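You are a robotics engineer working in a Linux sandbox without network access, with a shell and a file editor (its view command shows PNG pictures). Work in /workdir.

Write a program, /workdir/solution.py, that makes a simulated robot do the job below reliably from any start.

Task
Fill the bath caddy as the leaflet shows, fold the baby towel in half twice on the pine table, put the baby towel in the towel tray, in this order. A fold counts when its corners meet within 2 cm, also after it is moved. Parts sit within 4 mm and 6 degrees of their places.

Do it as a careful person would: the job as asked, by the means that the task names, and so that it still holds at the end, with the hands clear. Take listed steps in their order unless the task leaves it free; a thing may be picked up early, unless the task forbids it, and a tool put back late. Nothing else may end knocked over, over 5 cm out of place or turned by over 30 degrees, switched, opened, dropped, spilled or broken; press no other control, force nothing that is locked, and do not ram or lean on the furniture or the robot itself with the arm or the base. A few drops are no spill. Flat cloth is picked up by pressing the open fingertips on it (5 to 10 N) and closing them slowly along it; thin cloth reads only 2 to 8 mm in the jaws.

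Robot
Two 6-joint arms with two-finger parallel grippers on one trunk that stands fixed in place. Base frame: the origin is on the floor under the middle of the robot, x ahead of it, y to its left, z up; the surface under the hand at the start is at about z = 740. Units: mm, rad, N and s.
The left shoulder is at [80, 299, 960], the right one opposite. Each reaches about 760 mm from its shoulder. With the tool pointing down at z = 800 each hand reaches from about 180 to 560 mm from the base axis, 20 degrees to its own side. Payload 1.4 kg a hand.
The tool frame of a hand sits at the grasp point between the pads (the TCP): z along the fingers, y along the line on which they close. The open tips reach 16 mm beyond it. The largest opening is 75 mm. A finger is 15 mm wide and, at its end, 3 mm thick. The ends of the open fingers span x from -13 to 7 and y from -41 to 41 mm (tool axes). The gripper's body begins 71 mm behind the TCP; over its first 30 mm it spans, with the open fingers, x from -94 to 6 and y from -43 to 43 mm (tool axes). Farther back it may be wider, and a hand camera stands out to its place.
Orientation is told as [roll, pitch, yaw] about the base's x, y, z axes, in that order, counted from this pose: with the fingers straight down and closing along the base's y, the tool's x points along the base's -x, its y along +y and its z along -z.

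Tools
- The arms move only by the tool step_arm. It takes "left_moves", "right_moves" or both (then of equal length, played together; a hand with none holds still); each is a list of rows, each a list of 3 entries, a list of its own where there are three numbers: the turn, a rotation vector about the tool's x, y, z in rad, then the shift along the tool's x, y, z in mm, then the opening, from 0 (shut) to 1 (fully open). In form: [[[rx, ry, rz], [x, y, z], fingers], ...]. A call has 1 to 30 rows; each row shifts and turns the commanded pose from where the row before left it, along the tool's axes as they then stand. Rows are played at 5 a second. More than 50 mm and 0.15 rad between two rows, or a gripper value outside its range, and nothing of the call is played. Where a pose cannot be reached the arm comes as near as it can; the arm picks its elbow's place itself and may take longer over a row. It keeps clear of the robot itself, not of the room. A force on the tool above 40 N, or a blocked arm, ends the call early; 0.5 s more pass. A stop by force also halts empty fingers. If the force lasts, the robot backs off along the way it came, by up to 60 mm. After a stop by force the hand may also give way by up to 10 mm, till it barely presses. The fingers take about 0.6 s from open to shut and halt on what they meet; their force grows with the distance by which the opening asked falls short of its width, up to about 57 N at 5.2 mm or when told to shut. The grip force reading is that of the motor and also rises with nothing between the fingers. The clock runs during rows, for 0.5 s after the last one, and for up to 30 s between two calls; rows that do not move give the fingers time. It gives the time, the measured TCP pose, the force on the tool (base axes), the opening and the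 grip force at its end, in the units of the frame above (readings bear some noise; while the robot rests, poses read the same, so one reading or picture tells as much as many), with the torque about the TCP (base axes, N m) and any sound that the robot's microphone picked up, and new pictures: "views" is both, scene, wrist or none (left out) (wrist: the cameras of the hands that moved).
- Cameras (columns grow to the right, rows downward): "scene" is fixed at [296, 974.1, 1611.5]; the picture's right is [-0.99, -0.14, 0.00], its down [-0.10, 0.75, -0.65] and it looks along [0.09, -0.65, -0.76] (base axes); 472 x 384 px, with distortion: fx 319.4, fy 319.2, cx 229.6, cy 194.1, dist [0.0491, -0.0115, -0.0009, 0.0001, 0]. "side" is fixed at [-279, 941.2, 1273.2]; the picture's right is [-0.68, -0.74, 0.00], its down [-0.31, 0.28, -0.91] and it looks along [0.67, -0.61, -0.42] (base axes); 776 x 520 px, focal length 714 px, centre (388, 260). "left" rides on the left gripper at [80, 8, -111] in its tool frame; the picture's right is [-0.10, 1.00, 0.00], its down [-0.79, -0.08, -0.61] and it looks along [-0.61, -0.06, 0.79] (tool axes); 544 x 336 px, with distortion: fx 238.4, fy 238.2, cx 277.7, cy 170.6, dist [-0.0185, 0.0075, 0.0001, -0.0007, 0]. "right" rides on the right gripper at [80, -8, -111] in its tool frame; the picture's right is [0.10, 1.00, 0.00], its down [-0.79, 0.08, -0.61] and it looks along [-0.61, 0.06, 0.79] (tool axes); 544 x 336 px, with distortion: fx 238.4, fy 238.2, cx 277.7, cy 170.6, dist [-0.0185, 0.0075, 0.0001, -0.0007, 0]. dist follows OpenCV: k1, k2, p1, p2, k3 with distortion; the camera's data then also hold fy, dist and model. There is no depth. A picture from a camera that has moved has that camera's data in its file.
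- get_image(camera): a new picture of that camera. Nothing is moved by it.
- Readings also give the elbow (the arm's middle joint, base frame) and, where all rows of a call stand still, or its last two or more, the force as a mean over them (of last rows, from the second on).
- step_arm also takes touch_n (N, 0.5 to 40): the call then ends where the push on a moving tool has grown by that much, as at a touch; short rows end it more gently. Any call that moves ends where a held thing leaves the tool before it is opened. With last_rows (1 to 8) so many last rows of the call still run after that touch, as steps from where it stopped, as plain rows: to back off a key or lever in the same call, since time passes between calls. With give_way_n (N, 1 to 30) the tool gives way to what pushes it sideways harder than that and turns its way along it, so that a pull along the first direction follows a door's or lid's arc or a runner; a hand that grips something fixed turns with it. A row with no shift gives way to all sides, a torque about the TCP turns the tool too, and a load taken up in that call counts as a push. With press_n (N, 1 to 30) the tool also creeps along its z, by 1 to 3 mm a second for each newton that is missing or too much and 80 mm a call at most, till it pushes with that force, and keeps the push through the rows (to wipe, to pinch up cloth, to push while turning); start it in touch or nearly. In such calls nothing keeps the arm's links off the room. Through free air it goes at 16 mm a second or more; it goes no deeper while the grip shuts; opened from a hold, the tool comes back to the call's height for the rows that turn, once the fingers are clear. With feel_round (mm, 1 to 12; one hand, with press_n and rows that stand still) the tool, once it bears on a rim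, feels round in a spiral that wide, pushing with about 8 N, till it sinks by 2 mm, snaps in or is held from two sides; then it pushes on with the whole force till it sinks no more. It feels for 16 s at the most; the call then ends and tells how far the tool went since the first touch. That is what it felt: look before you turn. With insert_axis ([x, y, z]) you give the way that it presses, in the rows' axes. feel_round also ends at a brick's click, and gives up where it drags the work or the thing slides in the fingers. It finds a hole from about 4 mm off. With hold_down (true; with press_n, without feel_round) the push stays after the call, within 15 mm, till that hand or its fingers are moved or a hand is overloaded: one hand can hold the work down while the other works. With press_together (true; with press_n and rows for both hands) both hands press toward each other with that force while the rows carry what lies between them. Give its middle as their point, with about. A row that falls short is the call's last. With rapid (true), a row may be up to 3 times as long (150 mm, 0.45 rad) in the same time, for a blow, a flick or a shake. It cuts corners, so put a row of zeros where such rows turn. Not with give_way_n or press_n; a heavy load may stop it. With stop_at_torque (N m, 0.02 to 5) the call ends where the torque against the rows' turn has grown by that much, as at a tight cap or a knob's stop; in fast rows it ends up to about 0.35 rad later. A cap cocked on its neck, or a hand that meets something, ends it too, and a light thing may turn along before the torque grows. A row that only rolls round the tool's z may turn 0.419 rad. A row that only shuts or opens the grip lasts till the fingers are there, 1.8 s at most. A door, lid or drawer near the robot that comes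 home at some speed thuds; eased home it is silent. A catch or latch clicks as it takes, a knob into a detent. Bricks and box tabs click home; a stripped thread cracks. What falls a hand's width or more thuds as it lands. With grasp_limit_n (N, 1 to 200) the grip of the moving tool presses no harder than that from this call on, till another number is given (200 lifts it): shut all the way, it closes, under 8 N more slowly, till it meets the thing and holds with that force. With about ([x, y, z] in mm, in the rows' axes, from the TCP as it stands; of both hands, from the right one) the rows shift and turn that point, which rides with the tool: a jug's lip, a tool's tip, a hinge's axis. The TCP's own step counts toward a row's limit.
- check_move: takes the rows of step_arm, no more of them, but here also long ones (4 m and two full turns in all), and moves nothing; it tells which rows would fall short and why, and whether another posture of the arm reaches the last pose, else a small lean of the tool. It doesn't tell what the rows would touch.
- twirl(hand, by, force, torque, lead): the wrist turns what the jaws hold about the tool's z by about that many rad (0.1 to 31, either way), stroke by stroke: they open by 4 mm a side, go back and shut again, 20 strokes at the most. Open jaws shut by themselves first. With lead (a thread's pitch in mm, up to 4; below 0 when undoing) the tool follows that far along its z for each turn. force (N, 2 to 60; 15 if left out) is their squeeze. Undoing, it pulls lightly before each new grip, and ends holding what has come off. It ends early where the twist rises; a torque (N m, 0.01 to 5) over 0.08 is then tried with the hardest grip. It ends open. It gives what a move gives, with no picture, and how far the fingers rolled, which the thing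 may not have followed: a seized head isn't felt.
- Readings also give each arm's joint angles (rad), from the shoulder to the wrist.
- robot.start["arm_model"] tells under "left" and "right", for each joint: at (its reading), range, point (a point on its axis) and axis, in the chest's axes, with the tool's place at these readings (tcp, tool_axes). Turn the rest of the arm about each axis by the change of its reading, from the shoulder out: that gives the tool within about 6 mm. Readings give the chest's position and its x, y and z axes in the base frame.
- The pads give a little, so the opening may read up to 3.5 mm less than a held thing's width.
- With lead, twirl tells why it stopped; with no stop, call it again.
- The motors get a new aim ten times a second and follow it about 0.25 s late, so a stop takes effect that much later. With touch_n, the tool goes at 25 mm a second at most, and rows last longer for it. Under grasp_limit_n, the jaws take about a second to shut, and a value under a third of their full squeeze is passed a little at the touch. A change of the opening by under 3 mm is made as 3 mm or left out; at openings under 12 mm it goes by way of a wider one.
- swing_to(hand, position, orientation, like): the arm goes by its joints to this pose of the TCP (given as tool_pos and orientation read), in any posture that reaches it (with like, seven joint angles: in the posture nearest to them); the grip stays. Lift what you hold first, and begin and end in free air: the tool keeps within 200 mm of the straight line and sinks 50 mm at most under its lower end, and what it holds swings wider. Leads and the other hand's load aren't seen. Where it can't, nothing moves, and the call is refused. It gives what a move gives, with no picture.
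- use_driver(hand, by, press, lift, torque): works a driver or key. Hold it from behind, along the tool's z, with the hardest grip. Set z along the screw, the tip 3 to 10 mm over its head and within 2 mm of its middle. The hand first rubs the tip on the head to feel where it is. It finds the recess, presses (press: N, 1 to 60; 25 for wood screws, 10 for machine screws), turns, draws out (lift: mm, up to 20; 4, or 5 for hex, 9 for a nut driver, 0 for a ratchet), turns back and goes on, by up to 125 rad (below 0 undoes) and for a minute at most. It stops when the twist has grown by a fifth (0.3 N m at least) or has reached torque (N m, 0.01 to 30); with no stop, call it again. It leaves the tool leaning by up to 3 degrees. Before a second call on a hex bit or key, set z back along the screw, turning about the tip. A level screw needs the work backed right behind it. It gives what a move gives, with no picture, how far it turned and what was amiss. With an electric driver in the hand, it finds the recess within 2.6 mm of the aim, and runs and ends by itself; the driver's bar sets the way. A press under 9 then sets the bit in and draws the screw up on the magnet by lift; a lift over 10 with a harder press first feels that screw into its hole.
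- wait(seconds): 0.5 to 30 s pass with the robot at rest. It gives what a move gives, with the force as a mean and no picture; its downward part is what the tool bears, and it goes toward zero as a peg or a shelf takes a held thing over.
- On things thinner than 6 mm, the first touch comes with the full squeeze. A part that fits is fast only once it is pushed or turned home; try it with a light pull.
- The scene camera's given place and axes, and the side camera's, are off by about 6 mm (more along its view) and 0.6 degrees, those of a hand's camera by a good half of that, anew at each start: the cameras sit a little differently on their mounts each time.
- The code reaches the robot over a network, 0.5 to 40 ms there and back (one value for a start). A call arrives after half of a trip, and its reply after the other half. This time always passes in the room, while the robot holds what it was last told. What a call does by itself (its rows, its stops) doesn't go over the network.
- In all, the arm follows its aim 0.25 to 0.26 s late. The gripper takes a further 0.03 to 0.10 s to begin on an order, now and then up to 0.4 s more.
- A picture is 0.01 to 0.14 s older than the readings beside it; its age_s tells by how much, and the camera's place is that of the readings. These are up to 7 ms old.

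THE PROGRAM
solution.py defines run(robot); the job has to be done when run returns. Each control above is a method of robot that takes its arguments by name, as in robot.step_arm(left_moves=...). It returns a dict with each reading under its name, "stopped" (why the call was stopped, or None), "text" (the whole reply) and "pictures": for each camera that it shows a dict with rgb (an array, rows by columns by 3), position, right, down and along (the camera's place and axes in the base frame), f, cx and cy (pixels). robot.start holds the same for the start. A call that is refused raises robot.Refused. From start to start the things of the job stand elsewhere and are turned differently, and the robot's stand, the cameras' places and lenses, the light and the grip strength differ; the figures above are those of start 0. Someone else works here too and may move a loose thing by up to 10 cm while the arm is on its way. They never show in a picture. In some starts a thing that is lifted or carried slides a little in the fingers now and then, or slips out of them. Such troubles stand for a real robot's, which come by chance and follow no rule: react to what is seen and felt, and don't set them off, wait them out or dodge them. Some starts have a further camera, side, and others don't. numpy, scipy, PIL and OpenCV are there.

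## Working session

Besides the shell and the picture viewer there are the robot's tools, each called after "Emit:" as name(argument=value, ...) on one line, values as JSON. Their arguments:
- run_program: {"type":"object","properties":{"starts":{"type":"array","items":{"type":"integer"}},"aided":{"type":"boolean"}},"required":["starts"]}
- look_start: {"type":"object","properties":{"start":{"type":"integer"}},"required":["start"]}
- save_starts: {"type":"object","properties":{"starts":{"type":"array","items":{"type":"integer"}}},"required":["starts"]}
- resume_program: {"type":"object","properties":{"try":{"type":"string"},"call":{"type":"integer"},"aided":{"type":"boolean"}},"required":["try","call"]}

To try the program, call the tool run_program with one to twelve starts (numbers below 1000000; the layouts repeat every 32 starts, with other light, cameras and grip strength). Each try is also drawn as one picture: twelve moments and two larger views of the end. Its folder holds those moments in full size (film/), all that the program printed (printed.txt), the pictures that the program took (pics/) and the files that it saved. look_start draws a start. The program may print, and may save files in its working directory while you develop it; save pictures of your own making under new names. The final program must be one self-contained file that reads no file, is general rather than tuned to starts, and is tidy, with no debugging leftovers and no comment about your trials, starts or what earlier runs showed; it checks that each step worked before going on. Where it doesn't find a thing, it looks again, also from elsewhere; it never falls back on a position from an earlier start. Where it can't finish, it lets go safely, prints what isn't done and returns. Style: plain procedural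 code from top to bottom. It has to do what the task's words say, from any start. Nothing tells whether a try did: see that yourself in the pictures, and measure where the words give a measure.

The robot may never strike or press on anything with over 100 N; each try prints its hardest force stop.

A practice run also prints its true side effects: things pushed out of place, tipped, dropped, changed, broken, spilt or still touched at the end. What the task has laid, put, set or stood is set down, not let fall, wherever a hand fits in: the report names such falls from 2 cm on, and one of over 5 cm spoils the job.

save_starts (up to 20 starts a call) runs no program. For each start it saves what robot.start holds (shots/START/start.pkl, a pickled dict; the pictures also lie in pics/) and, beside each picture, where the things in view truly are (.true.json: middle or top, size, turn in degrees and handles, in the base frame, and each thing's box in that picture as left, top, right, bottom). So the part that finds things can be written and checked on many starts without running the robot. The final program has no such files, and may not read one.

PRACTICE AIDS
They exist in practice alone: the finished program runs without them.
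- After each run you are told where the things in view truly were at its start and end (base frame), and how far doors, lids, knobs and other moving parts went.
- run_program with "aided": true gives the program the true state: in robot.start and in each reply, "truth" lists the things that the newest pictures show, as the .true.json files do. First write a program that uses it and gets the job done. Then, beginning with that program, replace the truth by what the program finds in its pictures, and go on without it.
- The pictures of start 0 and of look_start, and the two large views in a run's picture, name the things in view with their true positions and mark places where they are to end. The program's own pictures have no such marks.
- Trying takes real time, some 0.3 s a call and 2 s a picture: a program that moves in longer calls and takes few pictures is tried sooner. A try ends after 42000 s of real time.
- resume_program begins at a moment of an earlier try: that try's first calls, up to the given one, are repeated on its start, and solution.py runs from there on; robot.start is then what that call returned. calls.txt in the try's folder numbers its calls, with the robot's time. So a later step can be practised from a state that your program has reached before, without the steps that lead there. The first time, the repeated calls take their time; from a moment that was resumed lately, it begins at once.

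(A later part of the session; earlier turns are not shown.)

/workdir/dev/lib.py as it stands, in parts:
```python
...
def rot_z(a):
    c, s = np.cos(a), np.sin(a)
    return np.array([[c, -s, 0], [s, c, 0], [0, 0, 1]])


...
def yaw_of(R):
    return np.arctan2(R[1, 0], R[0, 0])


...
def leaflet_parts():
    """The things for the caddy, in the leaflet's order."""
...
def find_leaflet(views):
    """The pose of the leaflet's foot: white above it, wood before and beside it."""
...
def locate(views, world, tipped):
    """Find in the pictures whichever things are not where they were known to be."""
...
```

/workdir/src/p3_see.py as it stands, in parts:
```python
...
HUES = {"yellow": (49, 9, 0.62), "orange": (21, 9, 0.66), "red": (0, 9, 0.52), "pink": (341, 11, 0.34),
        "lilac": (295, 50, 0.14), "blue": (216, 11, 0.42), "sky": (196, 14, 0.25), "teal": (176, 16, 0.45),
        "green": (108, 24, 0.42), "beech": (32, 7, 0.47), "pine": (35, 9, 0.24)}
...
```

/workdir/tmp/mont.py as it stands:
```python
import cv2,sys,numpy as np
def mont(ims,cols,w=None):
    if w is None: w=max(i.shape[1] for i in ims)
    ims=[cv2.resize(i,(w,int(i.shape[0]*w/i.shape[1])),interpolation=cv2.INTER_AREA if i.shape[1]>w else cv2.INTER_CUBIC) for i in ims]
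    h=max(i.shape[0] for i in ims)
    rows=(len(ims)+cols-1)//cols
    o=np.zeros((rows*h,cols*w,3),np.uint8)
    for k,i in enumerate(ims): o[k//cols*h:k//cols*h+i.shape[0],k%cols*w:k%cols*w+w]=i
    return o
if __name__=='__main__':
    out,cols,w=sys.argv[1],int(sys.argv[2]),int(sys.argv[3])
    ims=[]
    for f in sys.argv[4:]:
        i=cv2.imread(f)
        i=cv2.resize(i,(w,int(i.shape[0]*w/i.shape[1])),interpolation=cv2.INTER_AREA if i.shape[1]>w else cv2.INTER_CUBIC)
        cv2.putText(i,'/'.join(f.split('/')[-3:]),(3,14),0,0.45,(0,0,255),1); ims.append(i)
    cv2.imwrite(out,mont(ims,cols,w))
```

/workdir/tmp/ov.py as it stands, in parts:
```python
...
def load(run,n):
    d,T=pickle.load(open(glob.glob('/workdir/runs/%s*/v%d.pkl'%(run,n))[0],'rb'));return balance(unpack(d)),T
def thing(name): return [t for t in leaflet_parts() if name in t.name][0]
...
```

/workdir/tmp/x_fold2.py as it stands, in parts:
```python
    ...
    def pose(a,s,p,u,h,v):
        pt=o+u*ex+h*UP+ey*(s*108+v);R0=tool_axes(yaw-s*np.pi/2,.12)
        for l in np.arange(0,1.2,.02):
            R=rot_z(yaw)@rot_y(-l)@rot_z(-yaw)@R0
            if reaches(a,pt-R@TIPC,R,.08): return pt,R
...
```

```bash
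cd /workdir && cat src/p4_things.py src/p5_plan.py
```

```text
# ---------------------------------------------------------------- the things
# Each has its frame at the middle of its foot. A grip is the point that is held, how far the
# tips reach past it, the width there, the directions in which the jaws may close and how little
# it is liked. A release is a lift and a tilt off the place that make room for the fingers.

FLOOR = 6.0
YAWS = 24
ANY_WAY, ACROSS_Y, ACROSS_X = range(YAWS), (0, YAWS // 2), (YAWS // 4, 3 * YAWS // 4)


def new_thing(name, place, parts, solids, grips, **traits):
    traits = dict(dict(alike=YAWS, socket=False, foot=0.0, stand=None, squeeze=15.0, releases=[], fallen=[rot_x(np.pi / 2)]), **traits)
    return Record(name=name, place=np.array([*place, FLOOR]), parts=parts, solids=solids, grips=grips,
                  points=np.vstack([points for points, _ in parts]), pose=None, placed=False, **traits)


def bottle(name, colours, x, r, h):
    body = turned((0, r - 1.5), (1.5, r), (h - 40, r), (h - 31, 0.73 * r + 2.7), (h - 23.5, 0.36 * r + 6.4), (h - 18, 9.7))
    return new_thing(name, (x, 40), [(body, colours), (turned((h - 18, 12), (h - 2, 12), (h, 10)), "white")],
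                     [(0, 0, r, r, r, 0, h - 32), (0, 0, *[r / 2 + 6.5] * 3, 0, h - 22), (0, 0, 12, 12, 12, 0, h)],
                     [((0, 0, max(h - 48, 54)), 11, 2 * r, ANY_WAY, 0), ((0, 0, h - 9), 8, 24, ANY_WAY, 4)], socket=True)


def divider(name, x):
    return new_thing(name, (x, -29), [(plate(4, 74, 46), "teal")], [(0, 0, 2, 37, 0, 0, 46)],
                     [((0, 0, 35), 14, 4, ACROSS_X, 0)], alike=2, socket=True, foot=6.0, stand=(0, 0, 9, 28, 0, -6, 15),
                     squeeze=45.0, fallen=[rot_y(np.pi / 2)])


def leaflet_parts():
    """The things for the caddy, in the leaflet's order."""
    body = np.maximum(oval((0, 0, 13.7), (25.5, 18.7, 18.4)), [-99, -99, 0])
    return [
        divider("first divider", -55), divider("second divider", 21),
        new_thing("soap", (-93, -29), [(block(52, 36, (0, 12, 1.5), (3, 12, 0.6), (12, 12, 0), (23, 12, 1.9)), "lilac")],
                  [(0, 0, 26, 18, 10, 0, 24)], [((0, 0, 12), 8, 36, ACROSS_Y, 0), ((0, 0, 14), 5, 52, ACROSS_X, 1)],
                  alike=2, squeeze=12.0, releases=[(9, rot_y(-0.12)), (13, rot_y(-0.12)), (18, rot_y(-0.08))]),
        new_thing("cream jar", (-17, -29), [(turned((34, 22.7), (44, 22.7), (46, 20.5)), "red"), (turned((0, 22.2), (34, 22.2)), "white")],
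                  [(0, 0, 23, 23, 23, 0, 47)], [((0, 0, 38), 10, 46, ANY_WAY, 0)], fallen=[rot_x(np.pi / 2), rot_x(np.pi)]),
        new_thing("duck", (59, -29), [(body, "yellow"), (oval((11, 0, 37), [12] * 3), "yellow"), (oval((-21.3, 0, 25.6), [5.6] * 3), "yellow"),
                                      (oval((25.3, 0, 34.8), (4.9, 5.8, 2.6)), "orange")],
                  [(0, 0, 26, 19, 19, 0, 27), (11, 0, 12, 12, 12, 0, 49)],
                  [((0, 0, 14), 10, 37, ACROSS_Y, 0), ((11, 0, 37), 6, 24, [k for k in ANY_WAY if k % 12 not in (4, 5, 6, 7, 8)], 3)],
                  alike=1, squeeze=8.0, fallen=[rot_x(1.4), rot_x(-1.4)]),
        bottle("bath foam bottle", "yellow white", -101, 20, 125), bottle("shampoo bottle", "blue", -45, 18.5, 118),
        bottle("body milk bottle", "pink white", 11, 17, 108), bottle("massage oil bottle", "green", 67, 15, 98),
        new_thing("thermometer", (116, 37), [(turned((0, 6.25), (99, 6.25), (102.5, 5), (104, 3.5)), "orange")], [(0, 0, 6.5, 6.5, 6.5, 0, 104)],
                  [((0, 0, 60), 12, 13, ANY_WAY, 0), ((0, 0, 88), 12, 13, ANY_WAY, 2)], socket=True, foot=5.0, stand=(0, 0, 22, 22, 22, -5, 27)),
        new_thing("hairbrush", (116, -35), [(oval((8.5, 0, 106), (7.4, 13, 10.5)), "white"), (oval((0, 0, 104), (6.2, 15.7, 15.7)), "beech"),
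                                            (turned((0, 7.25), (80, 7.25), (88, 4.8)), "beech")],
                  [(0, 0, 7.5, 7.5, 7.5, 0, 88), (4, 0, 11, 15, 6, 88, 120)], [((3.5, 0, 104), 14, 20, ACROSS_X, 0)],
                  alike=1, socket=True, foot=5.0, stand=(0, 31, 22, 52, 0, -5, 27), fallen=[rot_y(-np.pi / 2), rot_y(np.pi / 2)])]


CADDY_SOLIDS = [(0, 40, 133, 31, 0, 0, 40), (115, 0, 18, 71, 0, 0, 40), (0, -69, 133, 2, 0, 0, 33), (-131, 0, 2, 71, 0, 0, 33),
                *[(x, y, 7, 3.5, 0, 0, 33) for x in (-55, 21) for y in (-63.5, 5.5)]]
LEAFLET_SLOPE = 0.47
LEAFLET_SOLID = (100, 0, 100, 212, 0, 0, 300)
ROBOT_SOLIDS = [(40, 0, 120, 435, 0, 780, 864), (60, 300, 55, 55, 50, 860, 1000), (60, -300, 55, 55, 50, 860, 1000)]


def is_upright(pose):
    return pose[1][2, 2] > 0.97


def probe_scores(views, probes, spots, turn):
    """How well points of known colours bear out each of some places, for a thing turned so."""
    total, count = np.zeros(len(spots)), np.full(len(spots), 0.4)
    for view in views:
        for points, colours in probes:
            pixels = project(view, spots[:, None] + points @ turn.T).reshape(len(spots), -1, 2)
            seen = in_sight(view, pixels) / (len(points) * len(probes))
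            total += (sample(colour_map(view, colours), pixels) * seen).sum(1)
            count += seen.sum(1)
    return total / count


def grid(centre, half_x, half_y, step):
    return centre + np.array([[x, y, 0] for x in np.arange(-half_x, half_x + 1, step) for y in np.arange(-half_y, half_y + 1, step)])


def colour_spots(views, thing, height, known):
    """Places near which a picture shows a patch of the thing's colour, of about its size, each with that picture."""
    points, colours = thing.parts[0]
    size = np.sort(np.ptp(points, axis=0))[1:].prod()
    spots = []
    for view in views:
        patch = (colour_map(view, colours.split()[0]) > 0.5) & ~view.hidden
        _, _, stats, middles = cv2.connectedComponentsWithStats(cv2.morphologyEx(np.uint8(patch), cv2.MORPH_OPEN, np.ones((2, 2))))
        for area, spot in zip(stats[1:, 4], on_level(view, middles, TABLE + height)[1:]):
            share = area * (np.linalg.norm(spot - view.p) / view.focal[0]) ** 2 / size
            if area > 14 and 0.06 < share < 5 and 130 < spot[0] < 860 and -150 < spot[1] < 1000:
                spots.append((min(share, 1) - screened(view.p, 3 * spot[None] - 2 * view.p, known)[0], spot, view))
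    chosen = []
    for _, spot, view in sorted(spots, key=lambda item: -item[0]):
        if all(np.linalg.norm(spot - other) > 25 or view is not seen_in for other, seen_in in chosen):
            chosen.append((spot, view))
    return chosen[:18]


def fit_resting(views, thing, pose, spread, screens):
    """Fit a resting thing in each picture. Gives the best picture's pose and share, the most points
    in sight, and how much all the pictures together speak for it."""
    tilt, rise = (5, 1.5) if is_upright(pose) else (120, 4)
    fits = [fit_outline([view], thing.parts, pose, freedom(pose, [spread, spread, rise], [tilt, tilt, 20 * spread]), screens, (12, 8, 5, 3, 2, 2))
            for view in views if in_sight(view, project(view, placed(thing.points, pose))).any()]
    pose, share, _ = max(fits, key=lambda fit: (fit[1] - 0.3) * min(fit[2], 70), default=(pose, 0, 0))
    return Record(pose=pose, share=share, count=max((fit[2] for fit in fits), default=0),
                  support=sum((fit[1] - 0.3) * min(fit[2], 70) for fit in fits))


def search_thing(views, thing, tip, others, hints):
    """The best fit of a thing anywhere on the table, standing (tip is no turn) or tipped over, or None."""
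    standing = tip[2, 2] > 0.9
    lift = thing.foot if standing else -(thing.points @ tip[2]).min()
    middle, solids = thing.parts[0][0].mean(0), gather(others)
    random = np.random.default_rng(0)
    probes = [(0.7 * points[random.choice(len(points), 16)] + 0.3 * points.mean(0), colours) for points, colours in thing.parts]
    yaws = np.arange(0, 2 * np.pi / (thing.alike if standing else 1) - 0.01, 2 * np.pi / YAWS)

    def is_free(pose):
        return clearance(np.array([[*placed(middle, pose), 0]]), solids) > 2

    guesses = []
    for spot, view in colour_spots(views, thing, lift + middle @ tip[2], solids) + [(spot, None) for spot in hints]:
        options = []
        for turn in (rot_z(yaw) @ tip for yaw in yaws):
            spots = grid(np.r_[(spot - turn @ middle)[:2], TABLE + lift], *[21 if len(yaws) > 1 else 48] * 2, 3)
            scores = probe_scores(views, probes, spots, turn) + (probe_scores([view], probes, spots, turn) if view else 0.5)
            options.append((scores.max(), (spots[scores.argmax()], turn)))
        guesses += sorted((option for option in options if is_free(option[1])), key=lambda item: -item[0])[:3]
    fits = [fit_resting(views, thing, pose, 10, gather(others + [(pose, [thing.stand])]) if standing and thing.stand else solids)
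            for score, pose in sorted(guesses, key=lambda item: -item[0])[:14] if score > 0.6]
    return max((fit for fit in fits if is_free(fit.pose) and fit.share > 0.45 and fit.support > 6), key=lambda fit: fit.support, default=None)


def find_leaflet(views):
    """The pose of the leaflet's foot: white above it, wood before and beside it."""
    margin = [[LEAFLET_SLOPE * z, y, z] for z in (7, 14) for y in range(-200, 201, 25)] + [[LEAFLET_SLOPE * z, y, z] for z in (40, 80, 120) for y in (-203, 203)]
    wood = [[-9, y, 0] for y in range(-200, 201, 25)] + [[x, y, 0] for x in (0, 5, 10, 15) for y in (-222, 222)]
    probes = [(np.array(margin, float), "white"), (np.array(wood, float), "pine")]
    spots = grid(np.array([700, 400, TABLE]), 200, 300, 10)
    scores = [(probe_scores(views, probes, spots, rot_z(yaw)), yaw) for yaw in np.radians(np.arange(-36, 37, 3))]
    best, yaw = max(scores, key=lambda item: item[0].max())
    return (spots[best.argmax()], rot_z(yaw)), best.max()


# ------------------------------------------------------------------ planning

LEANS = np.arange(-1.3, 1.31, 0.1)
APPROACH = 70.0
GRIP_GAP, RELEASE_GAP = 7.0, 2.0
PALM = np.array([[x, y, -70, 17] for x in (-79, -56, -32, -9) for y in (-28, 0, 28)] + [[-44, 0, z, 33] for z in (-100, -130, -166)]
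                + [[x, 8, -125, 16] for x in (5, 30, 55)] + [[88, 8, -118, 23]], float)


def finger_spheres(opening):
    """Spheres (x, y, z, radius) that fill the two fingers."""
    spheres = []
    for z in (14.5, 10, 5, 0, -6, -13, -21, -30, -40, -52):
        radius = np.interp(z, [-47, -27, -7, 3, 16], [23, 15, 9, 6, 3]) / 2
        back = np.interp(z, [-48, -42, -33, -7, 16], [-93, -63, -45, -23, -5])
        spheres += [[x, side * (opening / 2 + radius), z, radius] for side in (1, -1)
                    for x in np.linspace(back + radius, 7 - radius, int((7 - back) / max(2 * radius, 7)) + 2)]
    return np.array(spheres)


def hand_spheres(opening):
    return np.vstack([finger_spheres(opening), PALM])


def arm_spheres(arm, q, spheres):
    """The tool's spheres and those of the wrist and forearm, in the room."""
    p, R, points, axes = chain(arm, q + arm.offsets)
    links = [[*points[4] - 63 * axes[4], 42], [*points[3], 48], [*0.7 * points[3] + 0.3 * points[2], 45]]
    return np.vstack([np.c_[spheres[:, :3] @ R.T + p, spheres[:, 3]], links])


def bodies(world, but=()):
    """The pose and solids of all that is known to stand about."""
    found = [((np.zeros(3), np.eye(3)), ROBOT_SOLIDS), (world.caddy, CADDY_SOLIDS), *world.stands.values()]
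    if world.leaflet is not None:
        found.append(((world.leaflet[0], world.leaflet[1] @ rot_y(np.arctan(LEAFLET_SLOPE))), [LEAFLET_SOLID]))
    return found + [(thing.pose, thing.solids) for thing in world.things
                    if thing.pose is not None and all(thing is not other for other in but)]


def obstacles(world, but=()):
    return gather(bodies(world, but))


def lowest(spheres):
    return (spheres[:, 2] - spheres[:, 3]).min()


def grasps_of(thing):
    """Every way to hold a thing, with the tool's pose in the thing's frame."""
    own = gather([((np.zeros(3), np.eye(3)), thing.solids)])
    grasps = []
    for number, (point, bite, width, ways, dislike) in enumerate(thing.grips):
        for way in ways:
            for step, lean in enumerate(LEANS):
                R = tool_axes(2 * np.pi * way / YAWS, lean)
                p = point - R[:, 2] * (16 - bite)
                if clearance(np.c_[PALM[:, :3] @ R.T + p, PALM[:, 3]], own) > 1:
                    grasps.append(Record(key=(number, way, step), tool=(p, R), point=np.array(point, float), width=width, dislike=dislike))
    return grasps


def grasp_cost(arm, solids, pose, grasp, spheres, lift):
    """How awkward it is to come to a thing at this pose with open jaws, and to lift it; inf if it can't be done."""
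    p, R = compose(pose, grasp.tool)
    if R[2, 2] > -0.2 or abs(R[2, 1]) > 0.3:
        return np.inf
    postures = []
    for offset in (0 * UP, lift * UP, -APPROACH * R[:, 2], lift / 2 * UP, -APPROACH / 2 * R[:, 2]):
        postures.append(motors_for(arm, p + offset, R))
        if slack(postures[-1]) < 0.035:
            return np.inf
    spheres = np.vstack([arm_spheres(arm, q, spheres) for q in postures])
    free, room = clearance(spheres, solids), min(map(slack, postures))
    if free < 0 or lowest(spheres) < TABLE + 0.5:
        return np.inf
    return ((max(10 - free, 0) / 3) ** 2 + (max(0.15 - room, 0) / 0.07) ** 2 + (max(1.15 - min(q[2] for q in postures), 0) / 0.25) ** 2
            + 3 * (1 + R[2, 2]) * (3 if R[2, 0] > 0 else 1) + (postures[0][5] / 2) ** 2)


def grasp_costs(arm, solids, pose, grasps, gap, lift):
    hands = {width: hand_spheres(min(width + 2 * gap, 75)) for width in {grasp.width for grasp in grasps}}
    return np.array([grasp_cost(arm, solids, pose, grasp, hands[grasp.width], lift) for grasp in grasps])


def ways_to_put(arm, solids, thing, grasps, pose, lift):
    """For each grasp, the cost of setting the thing at a pose or at the best one that is alike, and that pose."""
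    costs = dict(zip((grasp.key for grasp in grasps), grasp_costs(arm, solids, pose, grasps, RELEASE_GAP, lift)))
    best = [min((costs.get((number, (way + turn) % YAWS, step), np.inf), turn) for turn in range(0, YAWS, YAWS // thing.alike))
            for number, way, step in (grasp.key for grasp in grasps)]
    return np.array([cost for cost, _ in best]), [(pose[0], pose[1] @ rot_z(2 * np.pi * turn / YAWS)) for _, turn in best]


def place_of(caddy, thing):
    return compose(caddy, (thing.place, np.eye(3)))


def cheapest(picks, puts, grasps, final):
    costs, poses = puts
    k = (picks + costs).argmin()
    return Record(cost=picks[k] + costs[k], grasp=grasps[k], goal=poses[k], final=final)


def free_spot(solids, avoid=()):
    """An empty spot of the table within easy reach, away from the points to avoid."""
    def worth(spot):
        gap = min([clearance(np.array([[*spot + 20 * UP, 0]]), solids), *(np.linalg.norm(spot - point) - 130 for point in avoid)])
        return min(gap, 90) - 0.1 * np.linalg.norm(spot[:2] - [350, 350])
    return max(grid(np.array([430, 500, TABLE]), 90, 240, 15), key=worth)


def halts(thing, solids):
    """Standing poses at which a thing may be gripped anew: turned where it stands, or at a free spot."""
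    poses = []
    if is_upright(thing.pose) and thing.alike < YAWS:
        poses += [(thing.pose[0], rot_z(turn) @ thing.pose[1]) for turn in np.radians([-120, -90, -60, -30, 30, 60, 90, 120])]
    if not thing.foot:
        spot = free_spot(solids)
        poses += [(spot, rot_z(yaw)) for yaw in np.arange(0, 2 * np.pi / thing.alike - 0.01, np.pi / 6)]
    return poses


def plan_transfer(arm, world, thing, gone=()):
    """The grasp for a thing and the pose to bring it to: its place or, where no grasp does for both, a halt on the way."""
    solids, grasps = obstacles(world, [thing, *gone]), grasps_of(thing)
    dislikes = np.array([grasp.dislike for grasp in grasps])
    picks = grasp_costs(arm, solids, thing.pose, grasps, GRIP_GAP, 45) + dislikes
    puts = []
    for lift, tilt in [(0, np.eye(3)), *thing.releases]:
        costs, poses = ways_to_put(arm, solids, thing, grasps, compose(place_of(world.caddy, thing), (lift * UP, tilt)), 50 - lift)
        puts.append((costs + lift / 3, poses))
    plans = [cheapest(picks, put, grasps, True) for put in puts]
    last = np.min([costs for costs, _ in puts], 0) + dislikes
    if min(plan.cost for plan in plans) > 10 + picks.min() + last.min():
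        for halt in halts(thing, solids):
            costs, poses = ways_to_put(arm, solids, thing, grasps, halt, 30)
            if halt[0] is thing.pose[0]:
                costs, poses = grasp_costs(arm, solids, halt, grasps, GRIP_GAP, 5), [halt] * len(grasps)
            plans.append(cheapest(picks, (costs, poses), grasps, False))
            if np.isfinite(plans[-1].cost):
                plans[-1].cost += 8 + (grasp_costs(arm, solids, halt, grasps, GRIP_GAP, 45) + last).min()
    return min(plans, key=lambda plan: plan.cost)


def plan_aside(arm, world, thing, avoid):
    solids, grasps = obstacles(world, [thing]), grasps_of(thing)
    picks = grasp_costs(arm, solids, thing.pose, grasps, GRIP_GAP, 45) + [grasp.dislike for grasp in grasps]
    spot = free_spot(solids, avoid)
    return min((cheapest(picks, ways_to_put(arm, solids, thing, grasps, (spot, rot_z(yaw)), 30), grasps, False)
                for yaw in np.arange(0, 2 * np.pi / thing.alike - 0.01, np.pi / 4)), key=lambda plan: plan.cost)


def next_move(arm, world, thing):
    """The thing to move and its plan: this one, or first another that stands in the hand's way."""
    plan = plan_transfer(arm, world, thing)
    ends = [thing.pose[0], place_of(world.caddy, thing)[0]]
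    ends += [end - 120 * rot_z(heading(arm, end))[:, 0] for end in ends]
    loose = [other for other in world.things if other is not thing and other.pose is not None and not other.placed and not other.foot]
    loose.sort(key=lambda other: min(np.linalg.norm(other.pose[0] - end) for end in ends))
    for count in range(1, len(loose) + 1 if plan.cost > 20 else 0):
        if plan_transfer(arm, world, thing, loose[:count]).cost < min(plan.cost - 12, 30):
            aside = plan_aside(arm, world, loose[count - 1], ends)
            if np.isfinite(aside.cost):
                return loose[count - 1], aside
    if not np.isfinite(plan.cost):
        raise Trouble("no way to grip the " + thing.name + " was found")
    return thing, plan


def raised(arm, q, spheres, height):
    """A posture above the given one in which the spheres are over a height, leaning as far as that takes."""
    p, R = forward(arm, q + arm.offsets)
    turn = rot_z(heading(arm, p))
    for lean in sorted(np.arange(-0.7, 0.91, 0.05), key=abs):
        leaned = turn @ rot_y(-lean) @ turn.T @ R
        rise = max(height - p[2] - ((spheres[:, :3] @ leaned[2]) - spheres[:, 3]).min(), 0)
        above = motors_for(arm, p + rise * UP, leaned)
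        if slack(above) > 0.02:
            return above
    return q


def route(arm, solids, spheres, goal, least):
    """Postures to a goal on the lowest way over a least height that keeps the spheres clear."""
    def gap(q):
        body = arm_spheres(arm, q, spheres)
        return min(clearance(body, solids), lowest(body) - TABLE)

    wanted, ways = min(22, gap(arm.q) - 2, gap(goal) - 2), []
    for height in np.arange(least, TABLE + 231, 20):
        stops = [arm.q, raised(arm, arm.q, spheres, height), raised(arm, goal, spheres, height), goal]
        legs = [joint_line(a, b, 0.06) for a, b in zip(stops, stops[1:])]
        ways.append((min(min(map(gap, legs[0] + legs[2])) - wanted, min(map(gap, legs[1])) - 22), legs))
        if ways[-1][0] >= 0:
            break
    return max(ways, key=lambda way: way[0])[1]
```

```bash
cd /workdir && cat src/p6_caddy.py dev/common.py dev/spy.py dev/tail_x.py dev/build.sh tmp/ov.py tmp/z10.py
```

```text
# --------------------------------------------------------- filling the caddy

OVER_ALL = TABLE + 145
SURVEY = [((260, 330, 990), 0, -0.1), ((270, 620, 990), 0.5, 0.1), ((430, 600, 1000), 0.4, 0.4), ((430, 330, 1000), 0, 0.15)]
FURTHER = [((400, 120, 990), -0.2, 0.2), ((230, 170, 1000), -0.3, -0.05), ((330, 480, 990), 1.3, 0.1), ((370, 740, 990), 0.9, 0.65),
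           ((540, 450, 990), 0.2, 0.45), ((450, 380, 960), -1.0, 0.1)]


def carried_spheres(arm, thing=None, held=None):
    spheres = hand_spheres(max(arm.grip * 75, arm.width))
    if thing:
        points = placed(thing.points[::len(thing.points) // 70 + 1], held)
        spheres = np.vstack([spheres, np.c_[points, np.ones(len(points))]])
    return spheres


def travel(arm, world, pose, thing=None, held=None):
    """Go over to above a tool pose. Gives the postures that lead down to it."""
    goal = motors_for(arm, *pose)
    if slack(goal) < 0:
        raise Trouble("a pose is out of reach")
    up, over, down = route(arm, obstacles(world, [thing]), carried_spheres(arm, thing, held), goal, TABLE + 60 if thing else OVER_ALL)
    follow((arm, up + over), rest=2, learn=0.15)
    return down


def in_caddy(world, point):
    return np.abs(placed(point, invert(world.caddy))[:2] / [133, 71]).max() < 1


def note_pose(world, thing, pose):
    thing.pose = (pose[0], rot_z(yaw_of(pose[1]))) if is_upright(pose) else pose
    if thing.stand and is_upright(pose) and not in_caddy(world, pose[0]):
        world.stands[thing.name] = (thing.pose, [thing.stand])


def refit(views, world, thing):
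    """Fit a resting thing anew. Tells whether it is still about there; True too if it is out of sight."""
    p, R = thing.pose
    if is_upright(thing.pose):
        p = np.r_[p[:2], TABLE + (FLOOR if in_caddy(world, p) else thing.foot)]
    fit = fit_resting(views, thing, (p, R), 7, obstacles(world, [thing]))
    if fit.count >= 25 and fit.share > 0.45:
        note_pose(world, thing, fit.pose)
    return fit.count < 35 or fit.share > 0.33


def see_caddy(view, world, caddy, spread, screens):
    """The caddy's pose as this picture shows it, or None; the world's caddy follows it."""
    fit, share, count, _ = fit_caddy(view, caddy, [spread, spread, spread / 2 + 1, 8, 8, 4 * spread], (2 * spread + 3, 6, 4, 2, 2), screens)
    if share < 0.55 or count < 30:
        return None
    move_caddy(world, fit)
    return fit


def move_caddy(world, pose):
    level = np.r_[pose[0][:2], TABLE], rot_z(yaw_of(pose[1]))
    for thing in world.things:
        if thing.placed:
            thing.pose = compose(level, compose(invert(world.caddy), thing.pose))
    world.caddy = level


def contents(world, held=()):
    found = [*held] + [(thing.pose, thing.solids) for thing in world.things if thing.pose is not None]
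    return gather(found) if found else None


def locate(views, world, tipped):
    """Find in the pictures whichever things are not where they were known to be."""
    for thing in world.things:
        if thing.pose is not None and not thing.placed and not refit(views, world, thing):
            thing.pose = None
    for thing in sorted((thing for thing in world.things if thing.pose is None), key=lambda thing: (thing.foot, -thing.solids[0][6])):
        beside = [p + 55 * rot_z(turn)[:, 0] for (p, _), _ in world.stands.values() for turn in np.arange(8) * np.pi / 4]
        fits = [search_thing(views, thing, np.eye(3), bodies(world), beside if thing.stand else [])]
        fits += [search_thing(views, thing, tip, bodies(world), []) for tip in thing.fallen if tipped]
        if any(fits):
            note_pose(world, thing, max(filter(None, fits), key=lambda fit: fit.support).pose)


def survey(arm, world):
    """Look over the table, and from further places while a thing is missing."""
    views, world.doubted = [], False
    for places in (SURVEY, FURTHER):
        for point, yaw, lean in places:
            follow((arm, travel(arm, world, (np.array(point, float), tool_axes(yaw, lean)))), rest=2, learn=0.15)
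            views.append(look(arm))
        if world.leaflet is None:
            world.leaflet = find_leaflet(views)[0]
        locate(views, world, places is FURTHER)
        if all(thing.pose is not None for thing in world.things):
            return


def as_planned(arm, world, thing, planned):
    """Look, and tell whether the thing and its neighbours are where the plan took them to be."""
    view = look(arm)
    for other in world.things:
        if other.pose is not None and (other is thing or not other.placed) and np.linalg.norm(other.pose[0] - planned[0]) < 220:
            if not refit([view], world, other):
                other.pose, world.doubted = None, True
                return False
    return np.linalg.norm(thing.pose[0] - planned[0]) < 20


def back_out(arm, distance=APPROACH):
    p, R = tool_pose(arm)
    follow((arm, line(arm, (p, R), (p - distance * R[:, 2], R), 18)), learn=0.15)


def pick_up(arm, world, thing, grasp):
    """Grip a thing. Gives its pose in the tool's frame, or None if things were not as planned."""
    planned = thing.pose
    arm.grip = min(grasp.width + 2 * GRIP_GAP, 75) / 75
    p, R = compose(planned, grasp.tool)
    down = travel(arm, world, (p - APPROACH * R[:, 2], R))
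    if len(down) > 1 and not as_planned(arm, world, thing, planned):
        return None
    follow((arm, down), rest=2)
    for back in (30, 0):
        if not as_planned(arm, world, thing, planned):
            back_out(arm, APPROACH - 30 if back == 0 else 1)
            return None
        p, R = compose(thing.pose, grasp.tool)
        move(arm, p - back * R[:, 2], R, -14 * R[:, 2], within=3.0 if back else 1.8, step=15)
    held = compose(invert(tool_pose(arm)), thing.pose)
    held[0][1] -= placed(grasp.point, held)[1]
    set_fingers(arm, 0, grasp_limit_n=thing.squeeze)
    if not max(grasp.width - 6, 0.4) < arm.width < grasp.width + 4:
        set_fingers(arm, min(grasp.width + 2 * GRIP_GAP, 75))
        back_out(arm)
        return None
    return held


def see_in_hand(view, world, thing, grasp, held):
    """The held thing's pose in the tool's frame, from a picture."""
    pose = compose(view.tool, held)
    frame, screens = (placed(grasp.point, pose), view.tool[1]), obstacles(world, [thing])
    fits = [fit_outline([view], thing.parts, pose, freedom(pose, [1.5, 0.7, 1.5], [8, 25, 10], frame), screens, (5, 3, 2, 2))]
    if fits[0][1] < 0.8:
        fits.append(fit_outline([view], thing.parts, pose, freedom(pose, [8, 0.7, 8], [10, 200, 15], frame), screens, (20, 14, 8, 5, 3, 2, 2)))
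    pose, share, count = max(fits, key=lambda fit: fit[1] + 0.08 * (fit is fits[0]))
    return compose(invert(view.tool), pose) if share > 0.35 else held


def let_go(arm, world, thing, grasp):
    """Open as far as the neighbours allow, and back out."""
    solids = obstacles(world, [thing])
    gap = next((gap for gap in (8, 6, 4, 3) if clearance(arm_spheres(arm, arm.q, hand_spheres(grasp.width + 2 * gap)), solids) > 2), RELEASE_GAP)
    set_fingers(arm, min(grasp.width + 2 * gap, 75), rows=2)
    back_out(arm)


def feel_in(arm):
    reply = arm.robot.step_arm(**{arm.hand + "_moves": [[[0, 0, 0], [0, 0, 0], 0]] * 2}, press_n=8, feel_round=4,
                               insert_axis=(-tool_pose(arm)[1][2]).tolist())
    take_readings(arm, reply)
    regain_command(arm, reply)
    return reply


def put_down(arm, world, thing, plan, held):
    """Carry the held thing to the plan's goal and set it down there."""
    inside, caddy = compose(invert(world.caddy), plan.goal), world.caddy
    hover = 40 if plan.final and thing.socket else 10

    def tool_at(height):
        p, R = compose(caddy, inside) if plan.final else plan.goal
        return compose((p + height * R[:, 2], R), invert(held))

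    def measure(spread):
        nonlocal held, caddy
        view = look(arm)
        held = see_in_hand(view, world, thing, plan.grasp, held)
        if plan.final:
            caddy = see_caddy(view, world, caddy, spread, contents(world, [(compose(view.tool, held), thing.solids)])) or caddy

    def lower(top, bottom):
        follow((arm, line(arm, tool_at(top), tool_at(bottom), 5 if top - bottom < 20 else 9)), rest=2, learn=0)
        return bottom - miss(arm, *tool_at(bottom), held[0])[2]

    down = travel(arm, world, tool_at(56), thing, held)
    if len(down) > 1:
        measure(5)
    follow((arm, down), rest=2)
    measure(4)
    for attempt in range(6):
        for _ in range(3):
            move(arm, *tool_at(hover), 12 * UP, within=1.2, step=15, about=held[0])
            if hover > 20:
                measure(2)
            if np.linalg.norm(miss(arm, *tool_at(hover), held[0])[:2]) < 1.5:
                break
        if hover < 20 or lower(hover, 23) < 28 or feel_in(arm) and lower(20, 18) < 26:
            break
    else:
        raise Trouble("the " + thing.name + " did not go into its place")
    if lower(min(hover, 18), -2) > 3:
        lower(-2, -9)
    thing.pose = compose(tool_pose(arm), held)
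    let_go(arm, world, thing, plan.grasp)


def sits_right(view, world, thing):
    """Measure a thing at its place in the caddy, and tell whether it sits right."""
    caddy = see_caddy(view, world, world.caddy, 3, contents(world)) or world.caddy
    place = place_of(caddy, thing)
    start = place[0], place[1] @ rot_z(wrap(yaw_of(thing.pose[1]) - yaw_of(place[1])))
    pose, share, count = fit_outline([view], thing.parts, start, freedom(start, [5, 5, 1.2], [25, 25, 100]), obstacles(world, [thing]))
    off = np.linalg.norm((pose[0] - place[0])[:2])
    turn = abs(wrap(yaw_of(pose[1]) - yaw_of(place[1]), 2 * np.pi / thing.alike)) if thing.alike < YAWS else 0
    thing.pose = compose(world.caddy, compose(invert(caddy), pose)) if share > 0.4 else None
    return share > 0.4 and (off < 2.8 or thing.socket) and turn < 0.075


def transfer(arm, world, thing, plan):
    """Carry out one plan. Tells whether the thing could be gripped."""
    near = np.linalg.norm((plan.goal[0] - thing.pose[0])[:2]) < 15 and is_upright(thing.pose)
    turn = plan.goal[1] @ thing.pose[1].T
    held = pick_up(arm, world, thing, plan.grasp)
    if held is None:
        return False
    p, R = tool_pose(arm)
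    if near and not plan.final:
        lift = 0 if thing.socket else 4
        foot = placed(held[0], (p, R))
        turned_p, turned_R = compose((foot, turn @ R @ held[1]), invert(held))
        follow((arm, line(arm, (p + lift * UP, R), (turned_p + lift * UP, turned_R), 25, held[0]) + [motors_for(arm, turned_p, turned_R)]), learn=0)
        thing.pose = compose(tool_pose(arm), held)
        let_go(arm, world, thing, plan.grasp)
        return True
    thing.pose, thing.placed = None, False
    follow((arm, line(arm, (p, R), (p + 45 * UP, R), 12)), learn=0.15)
    put_down(arm, world, thing, plan, see_in_hand(look(arm), world, thing, plan.grasp, held))
    return True


def recover(arm, world, thing):
    set_fingers(arm, min(arm.width + 6, 75))
    back_out(arm, 40)
    thing.pose, world.doubted = None, True


def fill_in(arm, world, thing):
    """Bring one thing to its place in the caddy."""
    for attempt in range(9):
        if thing.pose is None or world.doubted:
            survey(arm, world)
        if thing.pose is None:
            raise Trouble("the " + thing.name + " was not found")
        moved, plan = next_move(arm, world, thing)
        try:
            if transfer(arm, world, moved, plan) and plan.final:
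                thing.placed = sits_right(look(arm), world, thing)
        except Trouble as trouble:
            print("While moving the %s: %s" % (moved.name, trouble))
            recover(arm, world, moved)
        if thing.placed:
            return
    raise Trouble("the " + thing.name + " is not in its place")

import pickle,time,sys,json
sys.path.insert(0,'/workdir/tmp')
np.set_printoptions(precision=1,suppress=True,linewidth=220)
_f=open('log.txt','w')
def P(*a): print(*a,file=_f,flush=True)
def TR(robot,cam='scene'):
    r=robot.get_image(camera=cam);return {t['name']:t for t in r['truth']}
def save_state(robot,L,Rt,extra=None):
    pickle.dump(([{k:v for k,v in vars(a).items() if k!='robot'} for a in(L,Rt)],extra),open('state.pkl','wb'))
def load_state(robot,path):
    d,extra=pickle.load(open(path,'rb'));return Record(robot=robot,**d[0]),Record(robot=robot,**d[1]),extra
def setup(robot):
    L,Rt=new_arm(robot,'left'),new_arm(robot,'right')
    swing(Rt,motors_for(Rt,[300,-330,1000],tool_axes(0,.1)))
    cad=find_caddy(L);cad=calibrate(L,cad,[100,100,300],8)
    swing(L,motors_for(L,[200,600,1000],tool_axes(1.1,0)))
    c2=calibrate(Rt,cad,[.5,.5,2],7)
    swing(Rt,motors_for(Rt,[300,-330,1000],tool_axes(0,.1)))
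    return L,Rt,cad
def corners(robot,cam='side'):
    t=TR(robot,cam)['baby towel'];return np.array(t['own_corners'],float)
def jac(arm):
    p,R,points,axes=chain(arm,arm.q);return np.vstack([np.cross(axes,p-points).T,axes.T])
class Counted:
    def __init__(s,r,n=0): s.r=r;s.n=n;s.start=r.start;s.Refused=r.Refused;s.arms=None;s.extra=None
    def __getattr__(s,k):
        f=getattr(s.r,k)
        def g(**kw):
            s.n+=1;s.last=f(**kw);return s.last
        return g
def mark(robot):
    pickle.dump(([{k:v for k,v in vars(a).items() if k!='robot'} for a in robot.arms],robot.extra),open('state%d.pkl'%robot.n,'wb'));return robot.n
def resume(robot,run,n):
    import os
    robot=Counted(robot,n);f='/workdir/runs/%s/state%d.pkl'%(run,n)
    L,Rt,robot.extra=load_state(robot,f if os.path.exists(f) else '/workdir/runs/%s/state.pkl'%run);robot.arms=[L,Rt];return robot,L,Rt

# ---- dev logging by wrapping
import functools,traceback
NAMES={'first divider':'caddy divider','second divider':'caddy divider','soap':'baby soap','duck':'little duck','thermometer':'bath thermometer','hairbrush':'baby hairbrush'}
G=Record(robot=None,truth=[],world=None,pic=0)
def true_of(thing,near=None):
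    c=[t for t in G.truth if t['name']==NAMES.get(thing.name,thing.name)]
    if not c: return None
    return min(c,key=lambda t:np.linalg.norm(np.array(t['centre'])-near)) if near is not None else c[0]
def centre_of(thing):
    pts=np.vstack([p for p,_ in thing.parts]);c=(pts.max(0)+pts.min(0))/2
    return c*[0,0,1]+([3,0,0] if 'brush' in thing.name else 0)
def err(thing,pose):
    if pose is None: return 'None'
    c=placed(centre_of(thing),pose);t=true_of(thing,c)
    if t is None: return 'notruth'
    e=c-t['centre'];s='e%.0f,%.0f,%.0f'%tuple(e)
    if thing.alike<3: s+=' y%.0f'%np.degrees(wrap(yaw_of(pose[1])-np.radians(t['yaw']),2*np.pi/thing.alike))
    return s+' t%.0f/%s'%(np.degrees(np.arccos(min(pose[1][2,2],1))),t.get('tilt'))
def in_caddy_true(thing):
    c=[t for t in G.truth if t['name']=='bath caddy']
    if not c: return 'nocaddy'
    c=c[0];cp=(np.array([*c['centre'][:2],740.]),rot_z(np.radians(c['yaw'])));pl=place_of(cp,thing);w=placed(centre_of(thing),pl);t=true_of(thing,w)
    if t is None: return 'unseen'
    return 'TRUE off %s yaw %.0f tilt %s'%((t['centre']-w)@cp[1],np.degrees(wrap(np.radians(t['yaw']-c['yaw']),2*np.pi/thing.alike)) if thing.alike<3 else 0,t.get('tilt'))
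def spy(name,after=None,before=None):
    f=globals()[name]
    @functools.wraps(f)
    def g(*a,**k):
        if before: before(*a,**k)
        r=f(*a,**k)
        if after: after(r,*a,**k)
        return r
    globals()[name]=g
LASTFIT=[]
def _look(r,arm):
    G.truth=G.robot.last.get('truth',[]);G.view=r;r.n=G.robot.n
    if KEEP: pickle.dump((pack(r),G.truth),open('v%d.pkl'%r.n,'wb'))
KEEP=True
def pack(v):
    d={k:x for k,x in vars(v).items() if k in('rgb','hidden','p','R','focal','centre','dist','tool','angles')};d['rgb']=cv2.imencode('.png',v.rgb)[1];d['hidden']=cv2.imencode('.png',v.hidden.astype(np.uint8))[1];return d
spy('look',_look)
spy('fit_outline',lambda r,*a,**k:LASTFIT.append('s%.2f n%d'%r[1:]))
spy('fit_caddy',lambda r,*a,**k:LASTFIT.append('cs%.2f n%d'%r[1:3]))
V=1
def _refit(r,views,world,thing,*a):
    if thing is G.thing or not r: P('  refit',G.robot.n,thing.name,r,LASTFIT[-1],err(thing,thing.pose))
G.thing=None
spy('refit',_refit)
spy('see_in_hand',lambda r,view,world,thing,grasp,held:P('  hand',G.robot.n,LASTFIT[-2:],err(thing,compose(view.tool,r)),'d',r[0]-held[0],rot_vector(r[1]@held[1].T)*1e3,'w',G.robot.arms[0].width),lambda *a:LASTFIT.clear())
spy('see_caddy',lambda r,view,world,caddy,*a:P('  caddy',LASTFIT[-1],None if r is None else (r[0]-caddy[0],rot_vector(r[1]@caddy[1].T)*1e3)))
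spy('move',lambda r,arm,p,R,back=None,**k:P('  move',G.robot.n,r) if back is not None and np.linalg.norm(r)>2 else None)
def _nm(r,arm,world,thing):
    m,pl=r;G.thing=m;P('PLAN',G.robot.n,m.name,'final' if pl.final else pl.goal[0],'c%.0f'%pl.cost,pl.grasp.key[:2],'l%.1f'%LEANS[pl.grasp.key[2]],m.pose[0])
spy('next_move',_nm)
spy('pick_up',lambda r,arm,world,thing,grasp:P(' picked',G.robot.n,r is not None,'w',arm.width))
spy('let_go',None,lambda arm,world,thing,grasp:P(' letgo',G.robot.n,'z %.1f'%(thing.pose[0][2]-744),G.robot.last.get(arm.hand+'_force')))
spy('sits_right',lambda r,view,world,thing:P(' SITS',G.robot.n,thing.name,r,LASTFIT[-1],None if thing.pose is None else (placed(thing.pose[0],invert(world.caddy))-thing.place,round(np.degrees(wrap(yaw_of(thing.pose[1])-yaw_of(world.caddy[1]))))),in_caddy_true(thing)))
def _survey(r,arm,world):
    G.truth=G.robot.get_image(camera='scene').get('truth',[])
    P('survey',G.robot.n,[(t.name[:5],err(t,t.pose)) for t in world.things if not t.placed],world.leaflet[0])
spy('survey',_survey)
spy('fill_in',None,lambda arm,world,thing:P('==',thing.name,'mark',mark(G.robot)))
def started(robot):
    import os,glob
    G.robot=robot
def auto_resume(robot):
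    """find the state file of the resumed moment from RESUME table"""
    import glob,os
    p=np.array(robot.start['left_tool_pos']);best=None
    for run,n in RESUME:
        r,L,Rt=resume(robot,run,n);d=np.linalg.norm(forward(L,L.q)[0]-L.shift-p)
        if best is None or d<best[0]: best=(d,r,L,Rt,run,n)
    P('resumed',best[0],best[4:]);G.robot=best[1]
    for a in best[2:4]: a.robot=best[1]
    return best[1:4]
spy('feel_in',lambda r,arm:P('  FEEL',G.robot.n,r['stopped'],[l for l in r['text'].split('\n') if ':' not in l[:25]][:4]))
_follow=follow
def follow(*tracks,**k):
    r=_follow(*tracks,**k);arm,ps=tracks[0]
    if arm.hand=='left' and G.thing is not None:
        e=forward(arm,ps[-1]+arm.offsets)[0]-tool_pose(arm)[0]
        if k.get('learn')==0.3: print(json.dumps([G.robot.n,list(ps[-1]),list(ps[-5]),list(arm.q),list(arm.command),list(gear_angles(arm)),list(e)]),file=_g,flush=True)
        if k.get('learn')==0: P('   low',G.robot.n,'z%.0f'%tool_pose(arm)[0][2],e)
    return r
_g=open('land.txt','w')

spy('recover',None,lambda arm,world,thing:P('RECOVER',G.robot.n,thing.name,sys.exc_info()[1],tool_pose(arm)[0],[(t['centre'],t.get('tilt')) for t in G.robot.get_image(camera='scene').get('truth',[]) if t['name']==NAMES.get(thing.name,thing.name)]))
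def run(robot):
    robot=Counted(robot);G.robot=robot;L,Rt,cad=setup(robot);robot.arms=[L,Rt]
    world=robot.extra=Record(caddy=cad,things=leaflet_parts(),leaflet=None,stands={},doubted=True)
    try:
        for t in world.things: fill_in(L,world,t)
    except Exception: P(traceback.format_exc()[-900:])
#!/bin/bash
# build.sh [tail files...] : concatenates src parts and dev tails into solution.py
cd /workdir; cat src/p*.py "$@" > solution.py; python3 -c "import ast;ast.parse(open('/workdir/solution.py').read())"; cat src/p*.py > dev/lib.py
from data import *
from mont import mont
NAMES={'first divider':'caddy divider','second divider':'caddy divider','soap':'baby soap','duck':'little duck','thermometer':'bath thermometer','hairbrush':'baby hairbrush'}
def load(run,n):
    d,T=pickle.load(open(glob.glob('/workdir/runs/%s*/v%d.pkl'%(run,n))[0],'rb'));return balance(unpack(d)),T
def thing(name): return [t for t in leaflet_parts() if name in t.name][0]
def centre_of(thing):
    pts=np.vstack([p for p,_ in thing.parts]);c=(pts.max(0)+pts.min(0))/2
    return c*[0,0,1]+([3,0,0] if 'brush' in thing.name else 0)
def true_pose(t,T,v):
    c=[x for x in T if x['name']==NAMES.get(t.name,t.name)]
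    if not c: return None
    x=min(c,key=lambda x:np.linalg.norm(x['centre']-v.tool[0]));R=rot_z(np.radians(x['yaw']));return np.array(x['centre'])-R@centre_of(t),R
def draw(v,t,poses,z=4,size=(500,420),screens=None):
    im=cv2.resize(v.rgb[...,::-1],None,fx=z,fy=z,interpolation=cv2.INTER_CUBIC)
    for pose,col in zip(poses,[(0,0,255),(0,255,0),(255,0,0)]):
        for pts,px,out,c in outline(v,t.parts,pose,screens):
            for q in px: cv2.circle(im,np.int32((q+.5)*z-.5).tolist(),1,col,-1)
    c=project(v,placed(centre_of(t),poses[0]))[0]*z
    return cv2.getRectSubPix(im,size,(float(c[0]),float(c[1])))
if __name__=='__main__':
    ims=[]
    for a in sys.argv[2:]:
        n,name=a.split(':');v,T=load(sys.argv[1],int(n));t=thing(name);p=true_pose(t,T,v)
        f=fit_outline([v],t.parts,p,freedom(p,[5,5,3],[5,5,50]),None)
        print(a,f[0][0]-p[0],f[1:]);ims.append(draw(v,t,[p,f[0]]))
    cv2.imwrite('/workdir/tmp/a.png',mont(ims,4))
from ov import *
import time
def check(run,ns):
    VT=[load(run,n) for n in ns];V=[v for v,_ in VT];T={t['name']+(str(t['centre']) if 'div' in t['name'] else ''):t for _,x in VT for t in x}
    c=T['bath caddy'];w=Record(caddy=(np.array([*c['centre'][:2],740.]),rot_z(np.radians(c['yaw']))),things=leaflet_parts(),leaflet=find_leaflet(V)[0],stands={})
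    import lib;S={};f0=lib.search_thing
    def f(v,t,*a):
        r=f0(v,t,*a);S[t.name]=r and (r.pose,r.share,r.support);return r
    lib.search_thing=f;t0=time.time();locate(V,w,False);lib.search_thing=f0;o=[]
    for t in w.things:
        r=S[t.name]
        if r is None: o.append(t.name[:5]+' NONE');continue
        c=placed(centre_of(t),r[0]);x=[x for x in T.values() if x['name']==NAMES.get(t.name,t.name)]
        if not x: o.append(t.name[:5]+' notruth s%.2f'%r[1]);continue
        x=min(x,key=lambda x:np.linalg.norm(x['centre']-c));e=np.linalg.norm(c-x['centre']);y=np.degrees(wrap(yaw_of(r[0][1])-np.radians(x['yaw']),2*np.pi/t.alike)) if t.alike<3 else 0
        o.append('%s %.0f%s s%.2f n%d%s'%(t.name[:5],e,' y%.0f'%y if t.alike<3 else '',r[1],r[2],' !!' if t.pose is None or e>10 or abs(y)>15 else ''))
    print(run,'%.0fs'%(time.time()-t0),'|'.join(o),flush=True)
if __name__=='__main__':
    for run in sys.argv[1:]:
        ns=sorted(int(f.split('/v')[-1][:-4]) for f in glob.glob('/workdir/runs/%s*/v*.pkl'%run));m=min(int(f.split('state')[-1][:-4]) for f in glob.glob('/workdir/runs/%s*/state*.pkl'%run))
        check(run,[n for n in ns if n>m][:4])
```

```bash
cd /workdir && sed -i 's/"teal": (176, 16, 0.45)/"teal": (165, 28, 0.24)/' src/p3_see.py && dev/build.sh dev/common.py dev/spy.py dev/tail_x.py && cd tmp && ls ../runs | tail -8 && python3 z10.py 045 046_start10 046_start34
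```

```text
044_start43
044_start44
044_start52
044_start53
044_start60
045_start10
046_start10
046_start34
045 6s first 3 y0 s0.94 n45|secon NONE|soap 1 y1 s0.92 n55|cream 7 s0.80 n98|duck 2 y-2 s0.96 n56|bath  5 s0.89 n100|shamp 3 s0.87 n107|body  5 s0.71 n65|massa 2 s0.79 n59|therm 2 s0.81 n31|hairb 2 y8 s0.73 n17
046_start10 6s first 3 y0 s0.95 n47|secon NONE|soap 1 y0 s0.94 n56|cream 5 s0.82 n92|duck 2 y1 s0.96 n57|bath  4 s0.88 n101|shamp 4 s0.89 n112|body  6 s0.72 n65|massa 3 s0.78 n59|therm 3 s0.81 n30|hairb 1 y9 s0.72 n17
046_start34 6s first 5 y-1 s0.92 n53|secon 8 y-0 s0.79 n48|soap 4 y-1 s0.98 n63|cream 5 s0.88 n80|duck 4 y-2 s0.98 n27|bath  8 s0.87 n94|shamp 5 s1.00 n145|body  5 s0.70 n63|massa 10 s0.94 n56 !!|therm 6 s0.80 n13|hairb 4 y4 s0.84 n25
```

```bash
cd /workdir/tmp && cat z11.py; cat > z11.py <<'E'
from ov import *
import lib
run='046_start10'
ns=sorted(int(f.split('/v')[-1][:-4]) for f in glob.glob('/workdir/runs/%s*/v*.pkl'%run));m=min(int(f.split('state')[-1][:-4]) for f in glob.glob('/workdir/runs/%s*/state*.pkl'%run))
ns=[n for n in ns if n>m][:4]
VT=[load(run,n) for n in ns];V=[v for v,_ in VT];T={t['name']+(str(t['centre']) if 'div' in t['name'] else ''):t for _,x in VT for t in x}
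for k,t in T.items():
    if 'div' in k: print(k,t['yaw'])
c=T['bath caddy'];w=Record(caddy=(np.array([*c['centre'][:2],740.]),rot_z(np.radians(c['yaw']))),things=leaflet_parts(),leaflet=find_leaflet(V)[0],stands={})
f0=lib.fit_resting
def f(views,thing,pose,spread,screens):
    r=f0(views,thing,pose,spread,screens)
    if 'div' in thing.name: print(thing.name,pose[0],round(np.degrees(yaw_of(pose[1]))),r.pose[0],round(np.degrees(yaw_of(r.pose[1]))),'%.2f %d %.1f'%(r.share,r.count,r.support))
    return r
lib.fit_resting=f
locate(V,w,False)
E
python3 z11.py
```

```text
from ov import *
ims=[]
for n in(57,61):
    v,T=load('045',n);t=thing('first')
    for x in T:
        if 'divider' in x['name']:
            R=rot_z(np.radians(x['yaw']));p=(np.array(x['centre'])-[0,0,23.],R);sc=gather([(p,[t.stand])])
            f=fit_resting([v],t,p,10,sc);print(n,x['centre'],f.share,f.count,f.pose[0]-p[0]);ims.append(draw(v,t,[f.pose],4,(400,330),sc))
    m=colour_map(v,'teal');c=project(v,p[0])[0];ims.append(cv2.cvtColor(cv2.resize(cv2.getRectSubPix(np.uint8(m*255),(100,82),tuple(c)),(400,330)),8))
    print([(s.round(),) for s,_ in colour_spots([v],t,29,None)])
cv2.imwrite('a.png',mont(ims,3))
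caddy divider[318.0, 673.0, 769.0] -83.0
caddy divider[325.0, 622.0, 769.0] -83.0
first divider [306.18 662.75 746.  ] 75 [319.55 675.11 746.01] 97 0.95 39 47.6
first divider [330.18 668.75 746.  ] 135 [330.15 672.3  746.04] 105 0.42 50 6.8
first divider [300.18 677.75 746.  ] 0 [299.18 677.29 745.99] -5 0.13 36 -12.7
first divider [308.21 638.47 746.  ] 135 [312.43 637.49 746.02] 131 0.40 44 -2.5
first divider [312.84 645.93 746.  ] 30 [319.58 653.71 746.01] 34 0.33 54 1.8
first divider [303.84 645.93 746.  ] 15 [308.45 655.37 746.09] 21 0.31 44 1.0
first divider [306.84 645.93 746.  ] 0 [312.5  655.35 746.05] -10 0.17 34 -10.6
first divider [314.21 641.47 746.  ] 120 [312.54 637.7  745.9 ] 131 0.42 48 2.5
first divider [323.21 638.47 746.  ] 60 [312.13 648.42 746.  ] 49 0.39 55 2.3
first divider [321.41 678.83 746.  ] 105 [319.49 674.88 745.76] 98 0.91 37 43.0
first divider [333.41 660.83 746.  ] 165 [342.   654.84 745.95] 154 0.33 46 -1.3
first divider [321.41 678.83 746.  ] 90 [319.36 674.8  745.74] 98 0.93 36 42.4
second divider [306.18 662.75 746.  ] 75 [306.18 662.75 746.  ] 75 0.00 0 0.0
second divider [330.18 668.75 746.  ] 135 [328.18 671.75 746.03] 105 0.41 50 1.4
second divider [300.18 677.75 746.  ] 0 [297.49 677.57 745.98] -2 0.08 35 -13.0
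second divider [308.21 638.47 746.  ] 135 [312.43 637.49 746.02] 131 0.40 40 1.1
second divider [295.65 645.22 746.  ] 15 [293.25 640.69 745.9 ] 20 0.39 36 -0.8
second divider [312.84 645.93 746.  ] 30 [319.77 654.13 746.01] 34 0.31 42 -0.5
second divider [303.84 645.93 746.  ] 15 [310.26 656.3  746.1 ] 18 0.26 36 -4.6
second divider [322.55 709.11 746.  ] 0 [322.55 709.11 746.  ] 0 0.00 28 -4.7
second divider [295.65 705.   746.  ] 15 [295.65 705.   746.  ] 15 0.00 30 -6.9
second divider [286.65 702.   746.  ] 30 [286.65 702.   746.  ] 30 0.00 33 -5.6
second divider [340.44 651.22 746.  ] 0 [341.74 657.86 745.99] -18 0.28 35 -3.0
second divider [340.44 711.   746.  ] 15 [338.25 711.45 745.99] 14 0.62 32 1.4
second divider [289.65 699.   746.  ] 45 [289.65 699.   746.  ] 45 0.00 36 -7.2
second divider [322.55 638.11 746.  ] 60 [319.38 633.86 745.88] 73 0.29 54 -1.1
```

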